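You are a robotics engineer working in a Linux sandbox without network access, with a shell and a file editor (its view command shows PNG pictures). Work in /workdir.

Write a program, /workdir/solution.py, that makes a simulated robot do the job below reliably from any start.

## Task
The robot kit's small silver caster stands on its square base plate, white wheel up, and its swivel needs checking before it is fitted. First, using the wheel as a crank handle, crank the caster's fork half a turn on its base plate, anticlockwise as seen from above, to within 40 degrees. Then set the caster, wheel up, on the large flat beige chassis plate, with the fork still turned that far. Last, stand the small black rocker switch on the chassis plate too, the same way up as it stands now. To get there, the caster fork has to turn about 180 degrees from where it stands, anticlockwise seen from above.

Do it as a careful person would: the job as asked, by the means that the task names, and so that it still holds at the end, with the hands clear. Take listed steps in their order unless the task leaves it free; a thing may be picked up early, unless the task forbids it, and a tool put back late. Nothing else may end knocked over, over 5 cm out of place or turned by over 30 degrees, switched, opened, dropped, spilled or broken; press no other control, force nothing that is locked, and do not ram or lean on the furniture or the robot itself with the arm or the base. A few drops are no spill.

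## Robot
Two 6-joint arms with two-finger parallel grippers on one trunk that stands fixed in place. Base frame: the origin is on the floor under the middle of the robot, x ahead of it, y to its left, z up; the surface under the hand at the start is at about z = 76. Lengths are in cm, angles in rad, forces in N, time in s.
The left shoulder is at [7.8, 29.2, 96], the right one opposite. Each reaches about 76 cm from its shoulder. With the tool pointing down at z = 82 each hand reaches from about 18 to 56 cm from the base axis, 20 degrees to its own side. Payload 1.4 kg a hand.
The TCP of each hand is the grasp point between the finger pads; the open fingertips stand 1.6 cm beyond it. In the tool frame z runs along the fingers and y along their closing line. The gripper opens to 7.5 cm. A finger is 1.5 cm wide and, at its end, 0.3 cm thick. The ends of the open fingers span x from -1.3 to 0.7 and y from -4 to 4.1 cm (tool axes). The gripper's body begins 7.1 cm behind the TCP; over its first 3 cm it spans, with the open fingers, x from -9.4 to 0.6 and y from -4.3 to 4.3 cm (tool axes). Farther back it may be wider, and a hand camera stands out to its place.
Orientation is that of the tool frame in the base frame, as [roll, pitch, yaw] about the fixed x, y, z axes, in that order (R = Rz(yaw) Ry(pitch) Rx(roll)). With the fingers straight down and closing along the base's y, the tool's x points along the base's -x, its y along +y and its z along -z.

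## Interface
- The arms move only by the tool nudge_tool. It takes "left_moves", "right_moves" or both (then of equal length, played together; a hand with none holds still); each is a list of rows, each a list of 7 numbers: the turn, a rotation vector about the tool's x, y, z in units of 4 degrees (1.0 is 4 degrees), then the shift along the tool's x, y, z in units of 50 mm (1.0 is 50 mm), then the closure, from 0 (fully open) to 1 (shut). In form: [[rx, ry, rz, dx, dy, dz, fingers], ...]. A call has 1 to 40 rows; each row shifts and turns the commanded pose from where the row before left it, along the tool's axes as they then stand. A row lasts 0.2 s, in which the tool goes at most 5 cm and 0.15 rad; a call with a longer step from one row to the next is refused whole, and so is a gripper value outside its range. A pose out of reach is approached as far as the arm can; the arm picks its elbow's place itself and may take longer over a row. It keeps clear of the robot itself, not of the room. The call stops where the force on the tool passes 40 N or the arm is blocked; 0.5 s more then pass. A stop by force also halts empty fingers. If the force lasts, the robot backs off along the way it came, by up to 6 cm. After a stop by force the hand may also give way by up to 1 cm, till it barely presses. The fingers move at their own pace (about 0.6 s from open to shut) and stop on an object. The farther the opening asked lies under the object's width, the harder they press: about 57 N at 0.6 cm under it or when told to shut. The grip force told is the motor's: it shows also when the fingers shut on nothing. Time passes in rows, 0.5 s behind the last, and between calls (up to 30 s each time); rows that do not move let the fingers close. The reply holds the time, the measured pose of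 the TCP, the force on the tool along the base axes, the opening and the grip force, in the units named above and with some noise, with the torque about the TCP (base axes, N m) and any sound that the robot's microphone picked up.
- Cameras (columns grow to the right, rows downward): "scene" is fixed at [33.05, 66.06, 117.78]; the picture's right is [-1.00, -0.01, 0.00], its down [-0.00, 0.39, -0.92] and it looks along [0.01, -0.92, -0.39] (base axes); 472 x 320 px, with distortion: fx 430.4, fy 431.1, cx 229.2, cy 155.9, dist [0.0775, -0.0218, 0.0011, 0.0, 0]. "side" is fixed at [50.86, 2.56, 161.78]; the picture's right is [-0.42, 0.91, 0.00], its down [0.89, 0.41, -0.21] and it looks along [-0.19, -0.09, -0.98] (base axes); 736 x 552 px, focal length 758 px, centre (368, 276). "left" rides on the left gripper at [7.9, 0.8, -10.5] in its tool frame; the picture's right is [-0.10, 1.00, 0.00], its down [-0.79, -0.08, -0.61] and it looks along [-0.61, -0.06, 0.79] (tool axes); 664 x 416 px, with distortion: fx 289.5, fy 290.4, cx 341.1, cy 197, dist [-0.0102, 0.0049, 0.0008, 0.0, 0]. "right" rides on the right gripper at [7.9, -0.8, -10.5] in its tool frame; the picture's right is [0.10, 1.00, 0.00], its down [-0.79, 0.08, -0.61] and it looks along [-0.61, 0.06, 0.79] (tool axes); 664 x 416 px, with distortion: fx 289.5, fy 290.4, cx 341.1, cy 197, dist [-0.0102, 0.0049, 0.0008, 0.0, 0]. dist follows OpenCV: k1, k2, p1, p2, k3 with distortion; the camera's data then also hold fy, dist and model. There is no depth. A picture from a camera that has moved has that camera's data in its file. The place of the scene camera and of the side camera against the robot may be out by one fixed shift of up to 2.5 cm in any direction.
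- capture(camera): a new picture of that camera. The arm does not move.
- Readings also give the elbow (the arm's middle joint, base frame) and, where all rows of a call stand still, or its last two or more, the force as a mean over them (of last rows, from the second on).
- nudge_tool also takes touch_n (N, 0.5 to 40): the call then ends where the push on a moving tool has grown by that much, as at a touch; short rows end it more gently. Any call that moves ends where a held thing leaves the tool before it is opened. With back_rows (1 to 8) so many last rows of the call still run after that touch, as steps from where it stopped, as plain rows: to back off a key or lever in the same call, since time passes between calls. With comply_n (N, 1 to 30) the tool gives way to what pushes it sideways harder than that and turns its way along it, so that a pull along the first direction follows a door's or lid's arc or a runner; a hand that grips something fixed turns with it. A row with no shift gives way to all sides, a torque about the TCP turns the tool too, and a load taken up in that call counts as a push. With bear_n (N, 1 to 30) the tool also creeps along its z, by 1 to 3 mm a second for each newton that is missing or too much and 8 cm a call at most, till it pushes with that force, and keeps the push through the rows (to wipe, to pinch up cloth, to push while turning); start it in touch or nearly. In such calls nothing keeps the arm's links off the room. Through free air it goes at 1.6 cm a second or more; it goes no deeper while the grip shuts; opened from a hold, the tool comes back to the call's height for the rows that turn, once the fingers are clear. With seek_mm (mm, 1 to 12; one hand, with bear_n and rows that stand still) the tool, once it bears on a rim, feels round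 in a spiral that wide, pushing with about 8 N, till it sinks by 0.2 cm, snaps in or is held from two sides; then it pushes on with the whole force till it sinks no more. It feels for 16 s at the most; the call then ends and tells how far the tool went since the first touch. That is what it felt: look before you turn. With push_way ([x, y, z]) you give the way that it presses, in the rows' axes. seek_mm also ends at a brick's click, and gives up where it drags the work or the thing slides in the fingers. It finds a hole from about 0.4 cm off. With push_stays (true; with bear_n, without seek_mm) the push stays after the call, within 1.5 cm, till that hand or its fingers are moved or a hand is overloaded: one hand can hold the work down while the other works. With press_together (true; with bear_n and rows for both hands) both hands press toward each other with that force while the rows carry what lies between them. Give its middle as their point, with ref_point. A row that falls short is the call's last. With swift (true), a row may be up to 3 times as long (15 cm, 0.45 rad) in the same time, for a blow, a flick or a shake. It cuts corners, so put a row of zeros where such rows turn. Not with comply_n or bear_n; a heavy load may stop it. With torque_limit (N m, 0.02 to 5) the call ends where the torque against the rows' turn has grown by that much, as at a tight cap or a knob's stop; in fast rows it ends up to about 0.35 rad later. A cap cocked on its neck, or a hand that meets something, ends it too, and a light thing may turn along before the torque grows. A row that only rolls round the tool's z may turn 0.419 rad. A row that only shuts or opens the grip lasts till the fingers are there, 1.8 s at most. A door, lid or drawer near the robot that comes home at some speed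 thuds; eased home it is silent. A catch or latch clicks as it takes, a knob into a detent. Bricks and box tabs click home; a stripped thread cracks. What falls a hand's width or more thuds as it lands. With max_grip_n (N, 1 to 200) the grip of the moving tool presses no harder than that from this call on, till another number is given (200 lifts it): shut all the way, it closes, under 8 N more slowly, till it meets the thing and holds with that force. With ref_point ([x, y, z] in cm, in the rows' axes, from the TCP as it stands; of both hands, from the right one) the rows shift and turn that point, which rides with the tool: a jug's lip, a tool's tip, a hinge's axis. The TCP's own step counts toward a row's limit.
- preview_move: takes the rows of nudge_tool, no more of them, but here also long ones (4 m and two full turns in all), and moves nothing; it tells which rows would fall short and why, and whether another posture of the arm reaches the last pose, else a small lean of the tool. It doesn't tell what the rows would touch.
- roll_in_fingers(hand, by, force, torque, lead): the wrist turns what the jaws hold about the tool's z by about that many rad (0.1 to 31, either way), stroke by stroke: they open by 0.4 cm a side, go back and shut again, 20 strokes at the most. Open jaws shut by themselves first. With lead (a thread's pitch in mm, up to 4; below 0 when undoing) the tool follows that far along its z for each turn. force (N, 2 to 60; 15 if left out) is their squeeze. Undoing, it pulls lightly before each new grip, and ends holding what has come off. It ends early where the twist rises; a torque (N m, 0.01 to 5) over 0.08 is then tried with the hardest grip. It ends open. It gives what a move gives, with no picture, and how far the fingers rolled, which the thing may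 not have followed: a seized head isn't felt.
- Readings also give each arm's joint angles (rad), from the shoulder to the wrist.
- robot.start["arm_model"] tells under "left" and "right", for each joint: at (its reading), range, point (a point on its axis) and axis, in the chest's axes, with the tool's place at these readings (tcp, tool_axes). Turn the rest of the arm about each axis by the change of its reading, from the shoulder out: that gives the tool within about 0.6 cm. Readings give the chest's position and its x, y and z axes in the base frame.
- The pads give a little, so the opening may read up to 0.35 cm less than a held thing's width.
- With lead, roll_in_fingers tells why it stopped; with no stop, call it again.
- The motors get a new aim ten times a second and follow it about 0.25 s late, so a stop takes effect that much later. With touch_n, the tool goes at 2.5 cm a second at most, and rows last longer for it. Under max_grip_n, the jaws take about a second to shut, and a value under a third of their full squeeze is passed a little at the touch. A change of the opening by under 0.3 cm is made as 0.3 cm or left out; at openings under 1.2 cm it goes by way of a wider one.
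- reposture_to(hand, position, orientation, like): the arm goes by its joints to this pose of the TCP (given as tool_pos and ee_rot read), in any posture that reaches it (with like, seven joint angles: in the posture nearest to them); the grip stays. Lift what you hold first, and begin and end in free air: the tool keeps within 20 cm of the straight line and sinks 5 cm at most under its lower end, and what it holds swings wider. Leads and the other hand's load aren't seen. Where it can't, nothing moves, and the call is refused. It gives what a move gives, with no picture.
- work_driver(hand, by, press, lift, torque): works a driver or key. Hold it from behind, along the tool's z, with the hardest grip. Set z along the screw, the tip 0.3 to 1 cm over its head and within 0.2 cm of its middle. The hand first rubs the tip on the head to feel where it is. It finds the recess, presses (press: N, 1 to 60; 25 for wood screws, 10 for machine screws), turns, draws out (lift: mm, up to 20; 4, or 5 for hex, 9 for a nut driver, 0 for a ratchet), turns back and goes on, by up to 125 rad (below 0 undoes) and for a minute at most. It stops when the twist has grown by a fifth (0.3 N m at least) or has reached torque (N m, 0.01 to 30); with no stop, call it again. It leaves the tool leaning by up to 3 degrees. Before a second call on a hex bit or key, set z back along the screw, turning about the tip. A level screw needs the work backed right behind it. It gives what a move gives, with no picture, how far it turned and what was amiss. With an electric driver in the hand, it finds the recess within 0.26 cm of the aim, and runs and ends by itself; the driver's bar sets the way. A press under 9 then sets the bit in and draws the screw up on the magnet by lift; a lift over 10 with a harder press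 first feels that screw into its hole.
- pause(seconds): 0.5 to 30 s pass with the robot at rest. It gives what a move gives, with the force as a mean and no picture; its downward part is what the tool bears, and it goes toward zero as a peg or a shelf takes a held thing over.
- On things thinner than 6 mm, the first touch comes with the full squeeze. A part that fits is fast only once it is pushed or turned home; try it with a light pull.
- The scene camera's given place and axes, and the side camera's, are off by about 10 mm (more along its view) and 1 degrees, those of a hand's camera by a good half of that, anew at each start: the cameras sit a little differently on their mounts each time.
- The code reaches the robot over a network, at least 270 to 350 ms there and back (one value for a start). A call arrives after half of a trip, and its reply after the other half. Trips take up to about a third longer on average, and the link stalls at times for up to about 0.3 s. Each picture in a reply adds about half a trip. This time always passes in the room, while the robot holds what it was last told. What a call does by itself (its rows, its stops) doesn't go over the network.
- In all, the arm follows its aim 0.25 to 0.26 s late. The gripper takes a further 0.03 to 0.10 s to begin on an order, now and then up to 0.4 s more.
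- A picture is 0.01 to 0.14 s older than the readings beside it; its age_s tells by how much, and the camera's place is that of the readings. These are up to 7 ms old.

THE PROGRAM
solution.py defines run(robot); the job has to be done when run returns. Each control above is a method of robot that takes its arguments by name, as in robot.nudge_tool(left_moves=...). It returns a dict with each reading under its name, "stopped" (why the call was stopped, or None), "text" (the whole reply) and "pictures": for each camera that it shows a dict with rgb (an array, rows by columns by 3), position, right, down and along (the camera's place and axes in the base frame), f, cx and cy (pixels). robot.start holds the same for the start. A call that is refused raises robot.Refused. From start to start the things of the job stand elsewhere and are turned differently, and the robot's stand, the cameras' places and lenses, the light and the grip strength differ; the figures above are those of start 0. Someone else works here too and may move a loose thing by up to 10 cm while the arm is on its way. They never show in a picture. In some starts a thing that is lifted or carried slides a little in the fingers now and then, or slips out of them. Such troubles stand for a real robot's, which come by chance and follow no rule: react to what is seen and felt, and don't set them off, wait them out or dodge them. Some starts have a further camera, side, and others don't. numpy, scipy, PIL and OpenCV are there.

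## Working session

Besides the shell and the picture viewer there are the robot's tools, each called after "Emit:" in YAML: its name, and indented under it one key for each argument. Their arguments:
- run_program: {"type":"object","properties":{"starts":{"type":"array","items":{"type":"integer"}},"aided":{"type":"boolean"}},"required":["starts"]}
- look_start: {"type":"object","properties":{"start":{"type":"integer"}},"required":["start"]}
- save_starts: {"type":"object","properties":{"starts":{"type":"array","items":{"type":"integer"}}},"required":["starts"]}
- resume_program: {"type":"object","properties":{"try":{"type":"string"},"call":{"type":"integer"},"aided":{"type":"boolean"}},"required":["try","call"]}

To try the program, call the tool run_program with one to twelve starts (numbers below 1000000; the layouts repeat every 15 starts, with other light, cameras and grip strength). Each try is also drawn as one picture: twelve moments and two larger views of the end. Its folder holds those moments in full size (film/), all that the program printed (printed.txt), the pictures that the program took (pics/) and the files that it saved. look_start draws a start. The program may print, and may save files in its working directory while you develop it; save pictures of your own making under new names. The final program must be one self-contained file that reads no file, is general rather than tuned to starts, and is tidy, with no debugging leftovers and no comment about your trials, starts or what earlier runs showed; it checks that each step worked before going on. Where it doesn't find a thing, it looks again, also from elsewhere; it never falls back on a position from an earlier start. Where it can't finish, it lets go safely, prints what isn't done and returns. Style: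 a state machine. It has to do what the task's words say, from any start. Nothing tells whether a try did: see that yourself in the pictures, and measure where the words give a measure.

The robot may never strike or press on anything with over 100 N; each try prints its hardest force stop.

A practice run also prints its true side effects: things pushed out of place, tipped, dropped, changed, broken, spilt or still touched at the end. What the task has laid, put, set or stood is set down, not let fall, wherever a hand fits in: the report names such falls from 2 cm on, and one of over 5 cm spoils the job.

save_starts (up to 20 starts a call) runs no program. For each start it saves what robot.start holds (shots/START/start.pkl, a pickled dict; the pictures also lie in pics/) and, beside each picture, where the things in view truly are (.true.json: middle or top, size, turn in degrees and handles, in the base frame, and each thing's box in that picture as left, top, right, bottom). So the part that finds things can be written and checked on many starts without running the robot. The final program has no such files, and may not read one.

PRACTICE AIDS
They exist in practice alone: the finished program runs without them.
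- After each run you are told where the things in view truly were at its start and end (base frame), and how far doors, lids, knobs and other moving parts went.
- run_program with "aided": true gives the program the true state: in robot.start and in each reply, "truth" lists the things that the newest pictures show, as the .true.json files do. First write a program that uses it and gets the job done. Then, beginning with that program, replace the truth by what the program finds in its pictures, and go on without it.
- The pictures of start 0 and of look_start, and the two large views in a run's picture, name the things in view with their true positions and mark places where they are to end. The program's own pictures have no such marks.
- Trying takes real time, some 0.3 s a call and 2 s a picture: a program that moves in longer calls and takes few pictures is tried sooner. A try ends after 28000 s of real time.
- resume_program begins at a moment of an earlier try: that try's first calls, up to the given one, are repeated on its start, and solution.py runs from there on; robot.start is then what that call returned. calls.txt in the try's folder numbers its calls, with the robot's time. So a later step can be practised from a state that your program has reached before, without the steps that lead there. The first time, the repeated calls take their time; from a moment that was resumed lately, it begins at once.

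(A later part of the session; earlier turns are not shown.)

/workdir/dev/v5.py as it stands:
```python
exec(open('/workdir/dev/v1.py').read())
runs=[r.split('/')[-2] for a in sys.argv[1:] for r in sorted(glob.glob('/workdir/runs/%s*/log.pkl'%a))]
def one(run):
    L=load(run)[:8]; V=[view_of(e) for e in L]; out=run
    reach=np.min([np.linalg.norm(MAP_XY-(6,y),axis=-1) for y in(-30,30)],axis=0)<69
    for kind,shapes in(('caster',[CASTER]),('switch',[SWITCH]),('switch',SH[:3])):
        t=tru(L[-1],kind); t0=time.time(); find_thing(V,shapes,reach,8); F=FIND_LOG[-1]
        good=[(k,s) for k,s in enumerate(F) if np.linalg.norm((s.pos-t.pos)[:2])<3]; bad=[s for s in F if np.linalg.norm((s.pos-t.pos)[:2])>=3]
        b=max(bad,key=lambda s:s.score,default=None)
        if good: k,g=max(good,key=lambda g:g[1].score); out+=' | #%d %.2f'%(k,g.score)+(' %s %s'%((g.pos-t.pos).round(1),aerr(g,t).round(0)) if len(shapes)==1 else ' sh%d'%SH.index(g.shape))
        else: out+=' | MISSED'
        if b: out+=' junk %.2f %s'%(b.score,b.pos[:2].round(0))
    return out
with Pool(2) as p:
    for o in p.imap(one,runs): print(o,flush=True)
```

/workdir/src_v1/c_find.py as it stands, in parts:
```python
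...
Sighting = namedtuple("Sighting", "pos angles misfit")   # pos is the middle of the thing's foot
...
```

View /workdir/v/s.png

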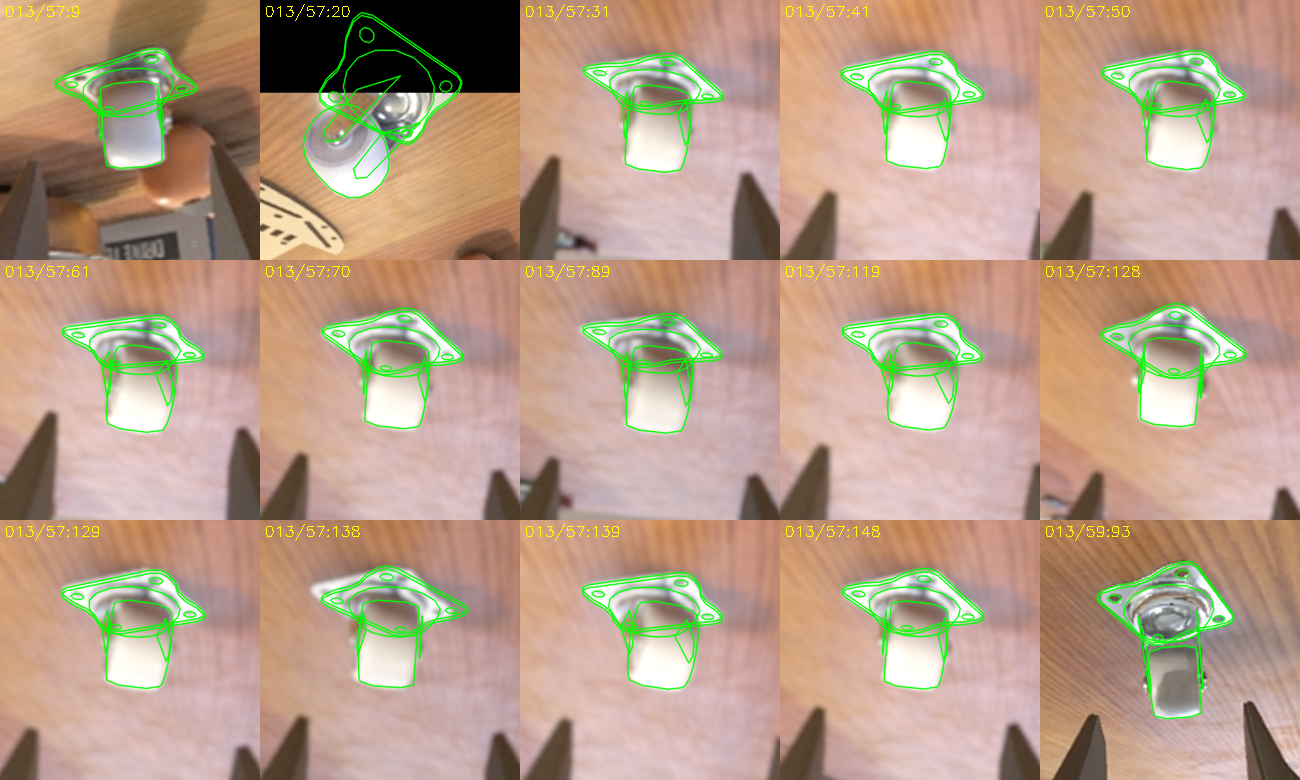

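```bash
cd /workdir
for r in 013_start58 011_start51; do grep -E "lower|relax|fingers<let_go" runs/$r/moves.txt | tail -26 | cut -c1-210 | sed 's/lower<carry/L/; s/ rot [^F]*F/ F/' ; echo; done; grep -B6 -A6 -E "left the|force" runs/013_start55/moves.txt | cut -c1-260 | sed 's/ rot [^F]*F/ F/' | head -40
```

```text
177 290 l L pos [48.53 -7.7  79.74] err [ 0.32 -0.32  1.21] lead [-0.27  0.13 -0.2 ] F [ 0.56 -0.28  3.84] gap 1.88  c[50.9, -8.3, 76.4] y-109 t0 r[42.0, 9.4, 76.7] y7 t0 f186  
178 292 l relax<let_go pos [48.64 -7.72 79.97] err [ 0.11 -0.02  0.23] lead [0. 0. 0.] F [-7.   5.7 -0.6] gap 1.88  c[50.9, -8.3, 76.6] y-106 t1 r[42.0, 9.4, 76.7] y7 t0 f184  
179 293 l fingers<let_go pos [48.7  -7.78 80.01] err [ 0.17 -0.08  0.27] lead [0. 0. 0.] F [-6.54  6.17  0.15] gap 4.49  c[51.0, -8.4, 76.4] y-106 t0 r[42.0, 9.4, 76.7] y7 t0 f183  
204 329 l L pos [40.16  1.76 80.13] err [ 0.24 -0.23  0.43] lead [-0.15  0.07 -0.11] F [-1.1   1.37  1.67] gap 1.0  c[51.0, -8.4, 76.4] y-106 t0 r[40.6, 2.4, 78.6] y5 t2 f183  
205 330 l L pos [40.    1.88 79.53] err [ 0.08 -0.11  0.43] lead [-0.27  0.19 -0.11] F [ 0.55 -0.4   1.68] gap 1.0  c[51.0, -8.4, 76.4] y-106 t0 r[40.4, 2.5, 78.0] y5 t2 f183  
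206 332 l L pos [39.95  1.91 78.99] err [ 0.03 -0.08  0.49] lead [-0.31  0.25 -0.11] F [0.4  0.13 1.94] gap 1.0  c[51.0, -8.4, 76.4] y-106 t0 r[40.4, 2.6, 77.5] y5 t2 f183  
207 334 l L pos [39.96  1.87 78.62] err [ 0.04 -0.12  0.47] lead [-0.31  0.25 -0.11] F [0.17 0.02 1.84] gap 1.0  c[51.0, -8.4, 76.4] y-106 t0 r[40.4, 2.5, 77.1] y5 t2 f183  
208 336 l L pos [39.99  1.83 78.24] err [ 0.07 -0.16  0.44] lead [-0.31  0.25 -0.11] F [ 0.25 -0.02  2.52] gap 1.0  c[51.0, -8.4, 76.4] y-106 t0 r[40.4, 2.5, 76.7] y5 t2 f183  
209 337 l L pos [40.    1.86 78.22] err [ 0.08 -0.13  0.77] lead [-0.31  0.25 -0.11] F [ 0.86 -0.7   3.8 ] gap 1.0  c[51.0, -8.4, 76.4] y-106 t0 r[40.4, 2.5, 76.7] y5 t2 f183  
210 339 l L pos [39.99  1.84 78.2 ] err [ 0.07 -0.15  1.1 ] lead [-0.31  0.25 -0.11] F [-0.41  0.98  5.01] gap 1.0  c[51.0, -8.4, 76.4] y-106 t0 r[40.4, 2.5, 76.7] y5 t2 f183  
211 340 l relax<let_go pos [40.14  1.72 78.46] err [ 0.15 -0.12  0.26] lead [0. 0. 0.] F [-4.1  4.4  0.1] gap 1.0  c[51.0, -8.4, 76.4] y-106 t0 r[40.6, 2.4, 76.9] y5 t2 f183  
212 342 l fingers<let_go pos [40.15  1.71 78.45] err [ 0.16 -0.13  0.25] lead [0. 0. 0.] F [-3.17  2.73  0.65] gap 3.6  c[51.0, -8.4, 76.4] y-106 t0 r[41.4, 2.5, 76.7] y5 t81 f183  
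253 400 r L pos [ 52.08 -17.    82.38] err [-0.08  0.   -0.09] lead [-0.2   0.17  0.05] F [3.52 0.43 0.76] gap 0.99  c[51.0, -8.4, 76.4] y-106 t0 r[52.3, -17.1, 80.9] y-1 t83 f183
254 402 r L pos [ 52.23 -16.97  82.19] err [0.07 0.03 0.32] lead [-0.16  0.17  0.05] F [1.57 0.33 1.79] gap 0.99  c[51.0, -8.4, 76.4] y-106 t0 r[52.5, -17.1, 80.8] y0 t82 f183  
255 403 r L pos [ 52.28 -16.93  81.91] err [0.12 0.07 0.64] lead [-0.19  0.16  0.05] F [ 0.14 -0.2   2.14] gap 0.99  c[51.0, -8.4, 76.4] y-106 t0 r[52.5, -17.0, 80.5] y1 t82 f183 
256 405 r L pos [ 52.24 -16.93  81.31] err [0.08 0.07 0.64] lead [-0.26  0.12  0.05] F [ 0.12 -0.13  2.17] gap 0.99  c[51.0, -8.4, 76.4] y-106 t0 r[52.5, -17.1, 79.9] y1 t82 f183 
257 407 r L pos [ 52.19 -16.96  80.76] err [0.03 0.04 0.69] lead [-0.3   0.09  0.05] F [0.5  0.22 1.88] gap 0.99  c[51.0, -8.4, 76.4] y-106 t0 r[52.4, -17.1, 79.3] y1 t82 f183  
258 409 r L pos [ 52.21 -16.95  80.15] err [0.05 0.05 0.68] lead [-0.32  0.07  0.05] F [-0.68 -0.1   1.9 ] gap 0.99  c[51.0, -8.4, 76.4] y-106 t0 r[52.4, -17.1, 78.8] y1 t82 f183 
259 411 r L pos [ 52.11 -16.97  79.51] err [-0.05  0.03  0.64] lead [-0.34  0.04  0.05] F [0.29 0.23 1.83] gap 0.99  c[51.0, -8.4, 76.4] y-106 t0 r[52.3, -17.1, 78.1] y1 t82 f183 
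260 412 r L pos [ 52.11 -16.97  79.16] err [-0.05  0.03  0.64] lead [-0.34  0.04  0.05] F [ 0.33 -0.28  1.94] gap 0.99  c[51.0, -8.4, 76.4] y-106 t0 r[52.4, -17.1, 77.8] y1 t82 f1
261 414 r L pos [ 52.1  -16.98  78.75] err [-0.06  0.02  0.58] lead [-0.34  0.04  0.05] F [-1.01 -0.37  2.  ] gap 0.99  c[51.0, -8.4, 76.4] y-106 t0 r[52.3, -17.1, 77.3] y1 t82 f1
262 416 r L pos [ 52.11 -17.    78.42] err [-0.05  0.    0.6 ] lead [-0.34  0.04  0.05] F [-0.64 -0.56  1.71] gap 0.99  c[51.0, -8.4, 76.4] y-106 t0 r[52.3, -17.1, 77.0] y1 t82 f1
263 418 r L pos [ 52.11 -16.98  78.4 ] err [-0.05  0.02  0.93] lead [-0.34  0.04  0.05] F [-0.34 -0.26  3.58] gap 0.99  c[51.0, -8.4, 76.4] y-106 t0 r[52.3, -17.1, 77.0] y1 t82 f1
264 419 r L pos [ 52.12 -17.01  78.38] err [-0.04 -0.01  1.26] lead [-0.34  0.04  0.05] F [-0.52 -0.43  4.97] gap 0.99  c[51.0, -8.4, 76.4] y-106 t0 r[52.3, -17.1, 77.0] y1 t82 f1
265 421 r relax<let_go pos [ 52.17 -17.02  78.58] err [ 0.05 -0.01  0.2 ] lead [0. 0. 0.] F [-5.7 -1.4  0.3] gap 0.99  c[51.0, -8.4, 76.4] y-106 t0 r[52.4, -17.1, 77.2] y1 t82 f183  
266 422 r fingers<let_go pos [ 52.19 -17.04  78.6 ] err [ 0.07 -0.03  0.22] lead [0. 0. 0.] F [ 0.63  0.29 -0.33] gap 3.58  c[51.0, -8.4, 76.4] y-106 t0 r[52.2, -17.2, 77.0] y4 t81 f183  

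175 280 r L pos [ 47.36 -15.69  81.48] err [ 0.05 -0.11  0.48] lead [ 0.15 -0.16  0.65] F [-0.27  0.38 -0.05] gap 1.84  c[46.9, -13.8, 78.4] y31 t1 r[47.1, 5.7, 76.7] y-70 t0 f175
176 282 r L pos [ 47.7  -15.53  81.42] err [0.39 0.05 1.02] lead [ 0.13 -0.11  0.65] F [-1.02 -0.29  0.94] gap 1.84  c[47.3, -13.6, 78.4] y31 t1 r[47.1, 5.7, 76.7] y-70 t0 f175  
177 284 r L pos [ 47.46 -15.57  80.59] err [0.15 0.01 0.79] lead [-0.06 -0.13  0.65] F [1.56 1.43 1.31] gap 1.84  c[47.1, -13.7, 77.6] y31 t1 r[47.1, 5.7, 76.7] y-70 t0 f175  
178 286 r L pos [ 47.54 -15.54  80.4 ] err [0.23 0.04 0.95] lead [-0.06 -0.13  0.65] F [-0.19 -0.03  1.5 ] gap 1.84  c[47.2, -13.7, 77.4] y31 t1 r[47.1, 5.7, 76.7] y-70 t0 f175  
179 287 r L pos [ 47.54 -15.53  80.08] err [0.23 0.05 0.98] lead [-0.06 -0.13  0.65] F [-0.3  -0.35  1.43] gap 1.84  c[47.2, -13.7, 77.1] y31 t1 r[47.1, 5.7, 76.7] y-70 t0 f175  
180 289 r L pos [ 47.54 -15.58  79.8 ] err [ 0.23 -0.    1.05] lead [-0.06 -0.13  0.65] F [-1.66 -0.54  0.97] gap 1.84  c[47.2, -13.7, 76.8] y31 t1 r[47.1, 5.7, 76.7] y-70 t0 f175
181 290 r L pos [ 47.56 -15.51  79.51] err [0.25 0.07 1.11] lead [-0.06 -0.13  0.65] F [-0.06  0.22  1.67] gap 1.84  c[47.2, -13.6, 76.5] y31 t1 r[47.1, 5.7, 76.7] y-70 t0 f175  
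182 292 r L pos [ 47.59 -15.48  79.43] err [0.28 0.1  1.38] lead [-0.06 -0.13  0.65] F [-1.9  -1.04  2.55] gap 1.86  c[47.2, -13.6, 76.4] y31 t1 r[47.1, 5.7, 76.7] y-70 t0 f175  
183 294 r L pos [ 47.6  -15.46  79.4 ] err [0.29 0.12 1.7 ] lead [-0.06 -0.13  0.65] F [-2.54 -1.11  3.64] gap 1.84  c[47.2, -13.6, 76.4] y31 t0 r[47.1, 5.7, 76.7] y-70 t0 f174  
184 295 r relax<let_go pos [ 47.76 -15.4   79.6 ] err [0.16 0.06 0.2 ] lead [0. 0. 0.] F [-5.8 -2.7  0.2] gap 1.84  c[47.4, -13.5, 76.6] y32 t0 r[47.1, 5.7, 76.7] y-70 t0 f174  
185 296 r fingers<let_go pos [ 47.76 -15.37  79.6 ] err [0.16 0.09 0.2 ] lead [0. 0. 0.] F [-4.26 -1.78  0.23] gap 4.45  c[47.4, -13.5, 76.4] y31 t0 r[47.1, 5.7, 76.7] y-70 t0 f175  
226 353 l L pos [47.94 -5.02 80.19] err [ 0.04 -0.06  0.36] lead [ 0.39 -0.16  1.29] F [ 6.79 -5.78 -0.71] gap 0.97  c[47.4, -13.5, 76.4] y31 t0 r[48.1, -6.7, 79.0] y-54 t2 f175  
227 355 l L pos [48.02 -5.06 80.  ] err [ 0.12 -0.1   0.77] lead [ 0.37 -0.13  1.29] F [ 2.99 -3.12  0.11] gap 0.97  c[47.4, -13.5, 76.4] y31 t0 r[48.2, -6.7, 78.8] y-54 t2 f175  
228 357 l L pos [48.01 -5.   79.6 ] err [ 0.11 -0.04  0.97] lead [ 0.31 -0.08  1.29] F [ 3.46 -3.89  0.33] gap 0.97  c[47.4, -13.5, 76.4] y31 t0 r[48.2, -6.7, 78.4] y-54 t2 f175  
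229 358 l L pos [48.05 -5.05 79.44] err [ 0.15 -0.09  1.16] lead [ 0.31 -0.08  1.29] F [ 3.27 -3.53  0.9 ] gap 0.97  c[47.4, -13.5, 76.4] y31 t0 r[48.2, -6.7, 78.3] y-54 t2 f175  
230 360 l L pos [48.16 -5.12 79.42] err [ 0.26 -0.16  1.49] lead [ 0.31 -0.08  1.29] F [ 1.28 -1.26  1.29] gap 0.97  c[47.4, -13.5, 76.4] y31 t0 r[48.3, -6.8, 78.3] y-54 t2 f175  
231 362 l L pos [48.23 -5.16 79.3 ] err [ 0.33 -0.2   1.72] lead [ 0.31 -0.08  1.29] F [ 0.77 -1.39  1.26] gap 0.97  c[47.4, -13.5, 76.4] y31 t0 r[48.4, -6.8, 78.2] y-54 t2 f175  
232 363 l L pos [48.29 -5.17 79.17] err [ 0.39 -0.21  1.94] lead [ 0.31 -0.08  1.29] F [ 0.28 -1.36  2.11] gap 0.97  c[47.4, -13.5, 76.4] y31 t0 r[48.5, -6.8, 78.1] y-54 t2 f175  
233 365 l L pos [48.22 -5.1  78.79] err [ 0.32 -0.14  1.91] lead [ 0.31 -0.08  1.29] F [-0.16 -0.56  1.66] gap 0.97  c[47.4, -13.5, 76.4] y31 t0 r[48.4, -6.8, 77.7] y-54 t2 f175  
234 366 l L pos [48.25 -5.11 78.49] err [ 0.35 -0.15  1.96] lead [ 0.31 -0.08  1.29] F [ 0.61 -1.27  1.85] gap 0.97  c[47.4, -13.5, 76.4] y31 t0 r[48.4, -6.8, 77.4] y-54 t2 f175  
235 368 l L pos [48.25 -5.13 78.11] err [ 0.35 -0.17  1.93] lead [ 0.31 -0.08  1.29] F [-0.22 -0.06  2.13] gap 0.97  c[47.4, -13.5, 76.4] y31 t0 r[48.4, -6.8, 77.0] y-54 t2 f175  
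236 370 l L pos [48.36 -5.22 78.06] err [ 0.46 -0.26  2.23] lead [ 0.31 -0.08  1.29] F [-0.84  0.23  2.22] gap 0.97  c[47.4, -13.6, 76.4] y31 t0 r[48.6, -6.9, 77.0] y-54 t2 f175  
237 371 l L pos [48.42 -5.32 78.06] err [ 0.52 -0.36  2.58] lead [ 0.31 -0.08  1.29] F [-0.37  0.41  2.85] gap 0.97  c[47.4, -13.6, 76.4] y31 t0 r[48.7, -7.0, 77.0] y-54 t2 f175  
238 373 l L pos [48.5  -5.37 78.03] err [ 0.6  -0.41  2.9 ] lead [ 0.31 -0.08  1.29] F [-4.62  3.17  4.67] gap 0.97  c[47.4, -13.6, 76.4] y31 t0 r[48.7, -7.0, 77.0] y-54 t3 f175  
239 375 l relax<let_go pos [48.51 -5.47 78.18] err [ 0.01 -0.1   0.15] lead [0. 0. 0.] F [-3.1  2.   0.5] gap 0.97  c[47.4, -13.6, 76.4] y31 t0 r[48.7, -7.0, 77.1] y-54 t2 f175  
240 376 l fingers<let_go pos [48.46 -5.45 78.3 ] err [-0.04 -0.08  0.27] lead [0. 0. 0.] F [-6.35  5.52  0.43] gap 3.55  c[47.4, -13.6, 76.4] y31 t0 r[48.7, -7.0, 77.0] y-54 t0 f175  

258 404 l steer<grasp pos [44.08 17.32 78.91] err [ 0.11 -0.01  0.15] lead [-0.36 -0.14 -0.36] F [0.1 0.5 1.8] gap 4.1  c[44.7, 15.6, 76.1] y-121 t0 r[40.0, 6.9, 76.7] y32 t0 f159  
259 405 l steer<grasp pos [43.97 17.28 78.67] err [-0.   -0.05 -0.09] lead [-0.51 -0.13 -0.56] F [ 2.8 -0.3  0.8] gap 4.1  c[44.7, 15.6, 76.1] y-121 t0 r[40.0, 6.9, 76.7] y32 t0 f159  
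260 408 l fingers<grasp pos [43.92 17.31 78.55] err [-0.05 -0.02 -0.21] lead [-0.51 -0.13 -0.56] F [-0.31  0.5   1.33] gap 1.87  c[44.7, 15.5, 76.1] y-121 t1 r[40.0, 6.9, 76.7] y32 t0 f161  
261 409 l grasp<grasp pos [43.92 17.32 78.55] err [-0.05 -0.01 -0.21] lead [-0.51 -0.13 -0.56] F [-0.81  0.06  1.81] gap 1.87  c[44.7, 15.5, 76.1] y-121 t1 r[40.0, 6.9, 76.7] y32 t0 f161  
262 411 l steer<carry pos [43.61 17.45 78.66] err [-0.36  0.12 -1.09] lead [-0.48 -0.12 -0.41] F [ 3.4 -0.6 -2.7] gap 1.87  c[44.3, 15.7, 76.2] y-124 t1 r[40.0, 6.9, 76.7] y32 t0 f164  
263 412 l steer<carry pos [43.59 17.45 80.35] err [-0.38  0.12 -0.38] lead [-0.22 -0.2   0.35] F [ 3.3  0.7 -2.7] gap 1.6  c[44.2, 15.9, 76.1] y-125 t1 r[40.0, 6.9, 76.7] y32 t0 f164  
264 414 l steer<carry pos [43.95 17.47 81.53] err [-0.02  0.14 -0.18] lead [ 0.05 -0.29  0.61] F [ 0.5  0.2 -0.7] gap 0.1  c[44.4, 15.9, 76.1] y-122 t0 r[40.0, 6.9, 76.7] y32 t0 f192 stopped in row 2 (left hand): the held thing left the to
265 415 l relax<let_go pos [43.95 17.52 81.33] err [ 0.    0.05 -0.2 ] lead [0. 0. 0.] F [ 1.2  0.6 -0.7] gap 0.1  c[44.4, 15.9, 76.1] y-122 t0 r[40.0, 6.9, 76.7] y32 t0 f192  
266 416 l fingers<let_go pos [43.95 17.51 81.33] err [ 0.    0.04 -0.2 ] lead [0. 0. 0.] F [ 3.15 -0.03 -1.37] gap 2.69  c[44.4, 15.9, 76.1] y-122 t0 r[40.0, 6.9, 76.7] y32 t0 f192  
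267 417 l steer<let_go pos [43.75 17.76 82.14] err [-0.03 -0.13 -0.19] lead [ 0.   -0.03  0.14] F [ 5.2 -1.2 -1.8] gap 2.69  c[44.4, 15.9, 76.1] y-122 t0 r[40.0, 6.9, 76.7] y32 t0 f192  
268 419 l steer<let_go pos [43.61 18.29 83.09] err [ 0.   -0.02 -0.04] lead [0.02 0.06 0.27] F [ 1.3 -0.9 -0.1] gap 2.69  c[44.4, 15.9, 76.1] y-122 t0 r[40.0, 6.9, 76.7] y32 t0 f192  
269 420 l steer<let_go pos [43.32 18.85 83.8 ] err [-0.12  0.12 -0.13] lead [0.02 0.07 0.3 ] F [ 1.7 -0.9 -1.9] gap 2.69  c[44.4, 15.9, 76.1] y-122 t0 r[40.0, 6.9, 76.7] y32 t0 f192  
270 421 l steer<let_go pos [42.77 19.9  85.98] err [-0.16 -0.08 -0.35] lead [ 0.1  -0.01  0.39] F [ 0.4 -0.6 -4.4] gap 2.69  c[44.4, 15.9, 76.1] y-122 t0 r[40.0, 6.9, 76.7] y32 t0 f192  
--
404 644 r steer<grasp pos [40.06 18.21 79.35] err [-0.08 -0.15 -0.24] lead [-0.1  -0.26  0.04] F [-3.1 -3.6 -0.2] gap 4.1  c[39.4, 16.6, 76.1] y162 t0 r[40.0, 6.9, 76.7] y32 t0 f173  
405 645 r steer<grasp pos [40.14 18.39 79.74] err [-0.    0.03  0.15] lead [-0.03 -0.13  0.24] F [ -8.  -11.7   0.6] gap 4.1  c[39.4, 16.6, 76.1] y162 t0 r[40.0, 6.9, 76.7] y32 t0 f173  
406 647 r fingers<grasp pos [40.3  18.46 79.87] err [0.16 0.1  0.28] lead [-0.03 -0.13  0.24] F [-1.47 -1.53  0.19] gap 1.84  c[39.4, 16.5, 76.1] y161 t0 r[40.0, 6.9, 76.7] y32 t0 f175  
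407 649 r grasp<grasp pos [40.3  18.46 79.87] err [0.16 0.1  0.28] lead [-0.03 -0.13  0.24] F [1.19 2.53 0.57] gap 1.82  c[39.4, 16.5, 76.1] y161 t0 r[40.0, 6.9, 76.7] y32 t0 f175  
408 650 r steer<carry pos [40.26 18.5  79.93] err [ 0.12  0.14 -0.64] lead [-0.14 -0.2   0.05] F [ 4.7  7.2 -2.1] gap 1.82  c[39.4, 16.5, 76.1] y161 t0 r[40.0, 6.9, 76.7] y32 t0 f175  
409 651 r steer<carry pos [39.77 17.77 80.26] err [-0.37 -0.59 -1.3 ] lead [-0.22 -0.3   0.5 ] F [-2.1 -3.1 -2.3] gap 1.82  c[38.8, 15.7, 76.5] y161 t2 r[40.0, 6.9, 76.7] y32 t0 f175  
410 653 r steer<carry pos [40.32 18.64 83.43] err [0.18 0.28 0.89] lead [0.05 0.11 1.4 ] F [6.6 9.4 1.1] gap 0.0  c[40.2, 17.9, 76.1] y167 t0 r[40.0, 6.9, 76.7] y32 t0 f169 stopped in row 2 (right hand): the held thing left the tool; the c
411 654 r relax<let_go pos [40.18 18.47 83.03] err [-0.14 -0.17 -0.4 ] lead [0. 0. 0.] F [ 0.1 -0.4 -0.5] gap 0.0  c[40.2, 17.9, 76.1] y167 t0 r[40.0, 6.9, 76.7] y32 t0 f169  
412 655 r fingers<let_go pos [40.2  18.51 83.2 ] err [-0.12 -0.13 -0.23] lead [0. 0. 0.] F [-4.22 -5.63 -1.13] gap 2.59  c[40.2, 17.9, 76.1] y167 t0 r[40.0, 6.9, 76.7] y32 t0 f169  
413 656 r steer<let_go pos [40.08 18.23 83.27] err [ 0.06 -0.06 -0.96] lead [0.08 0.09 0.16] F [-2.  -2.3 -1.4] gap 2.59  c[40.2, 17.9, 76.1] y167 t0 r[40.0, 6.9, 76.7] y32 t0 f169  
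414 658 r steer<let_go pos [39.76 18.1  85.16] err [0.04 0.16 0.13] lead [0.04 0.13 0.83] F [ 8.9 12.1  0.5] gap 2.59  c[40.2, 17.9, 76.1] y167 t0 r[40.0, 6.9, 76.7] y32 t0 f169  
415 659 r steer<let_go pos [39.4  17.44 85.79] err [-0.02 -0.15 -0.04] lead [0.01 0.02 0.74] F [ 7.1 11.2  0.6] gap 2.59  c[40.2, 17.9, 76.1] y167 t0 r[40.0, 6.9, 76.7] y32 t0 f169  
416 660 r steer<let_go pos [38.65 16.56 88.35] err [0.13 0.03 0.12] lead [0.03 0.12 0.77] F [ 4.8  5.3 -1. ] gap 2.59  c[40.2, 17.9, 76.1] y167 t0 r[40.0, 6.9, 76.7] y32 t0 f169  
```

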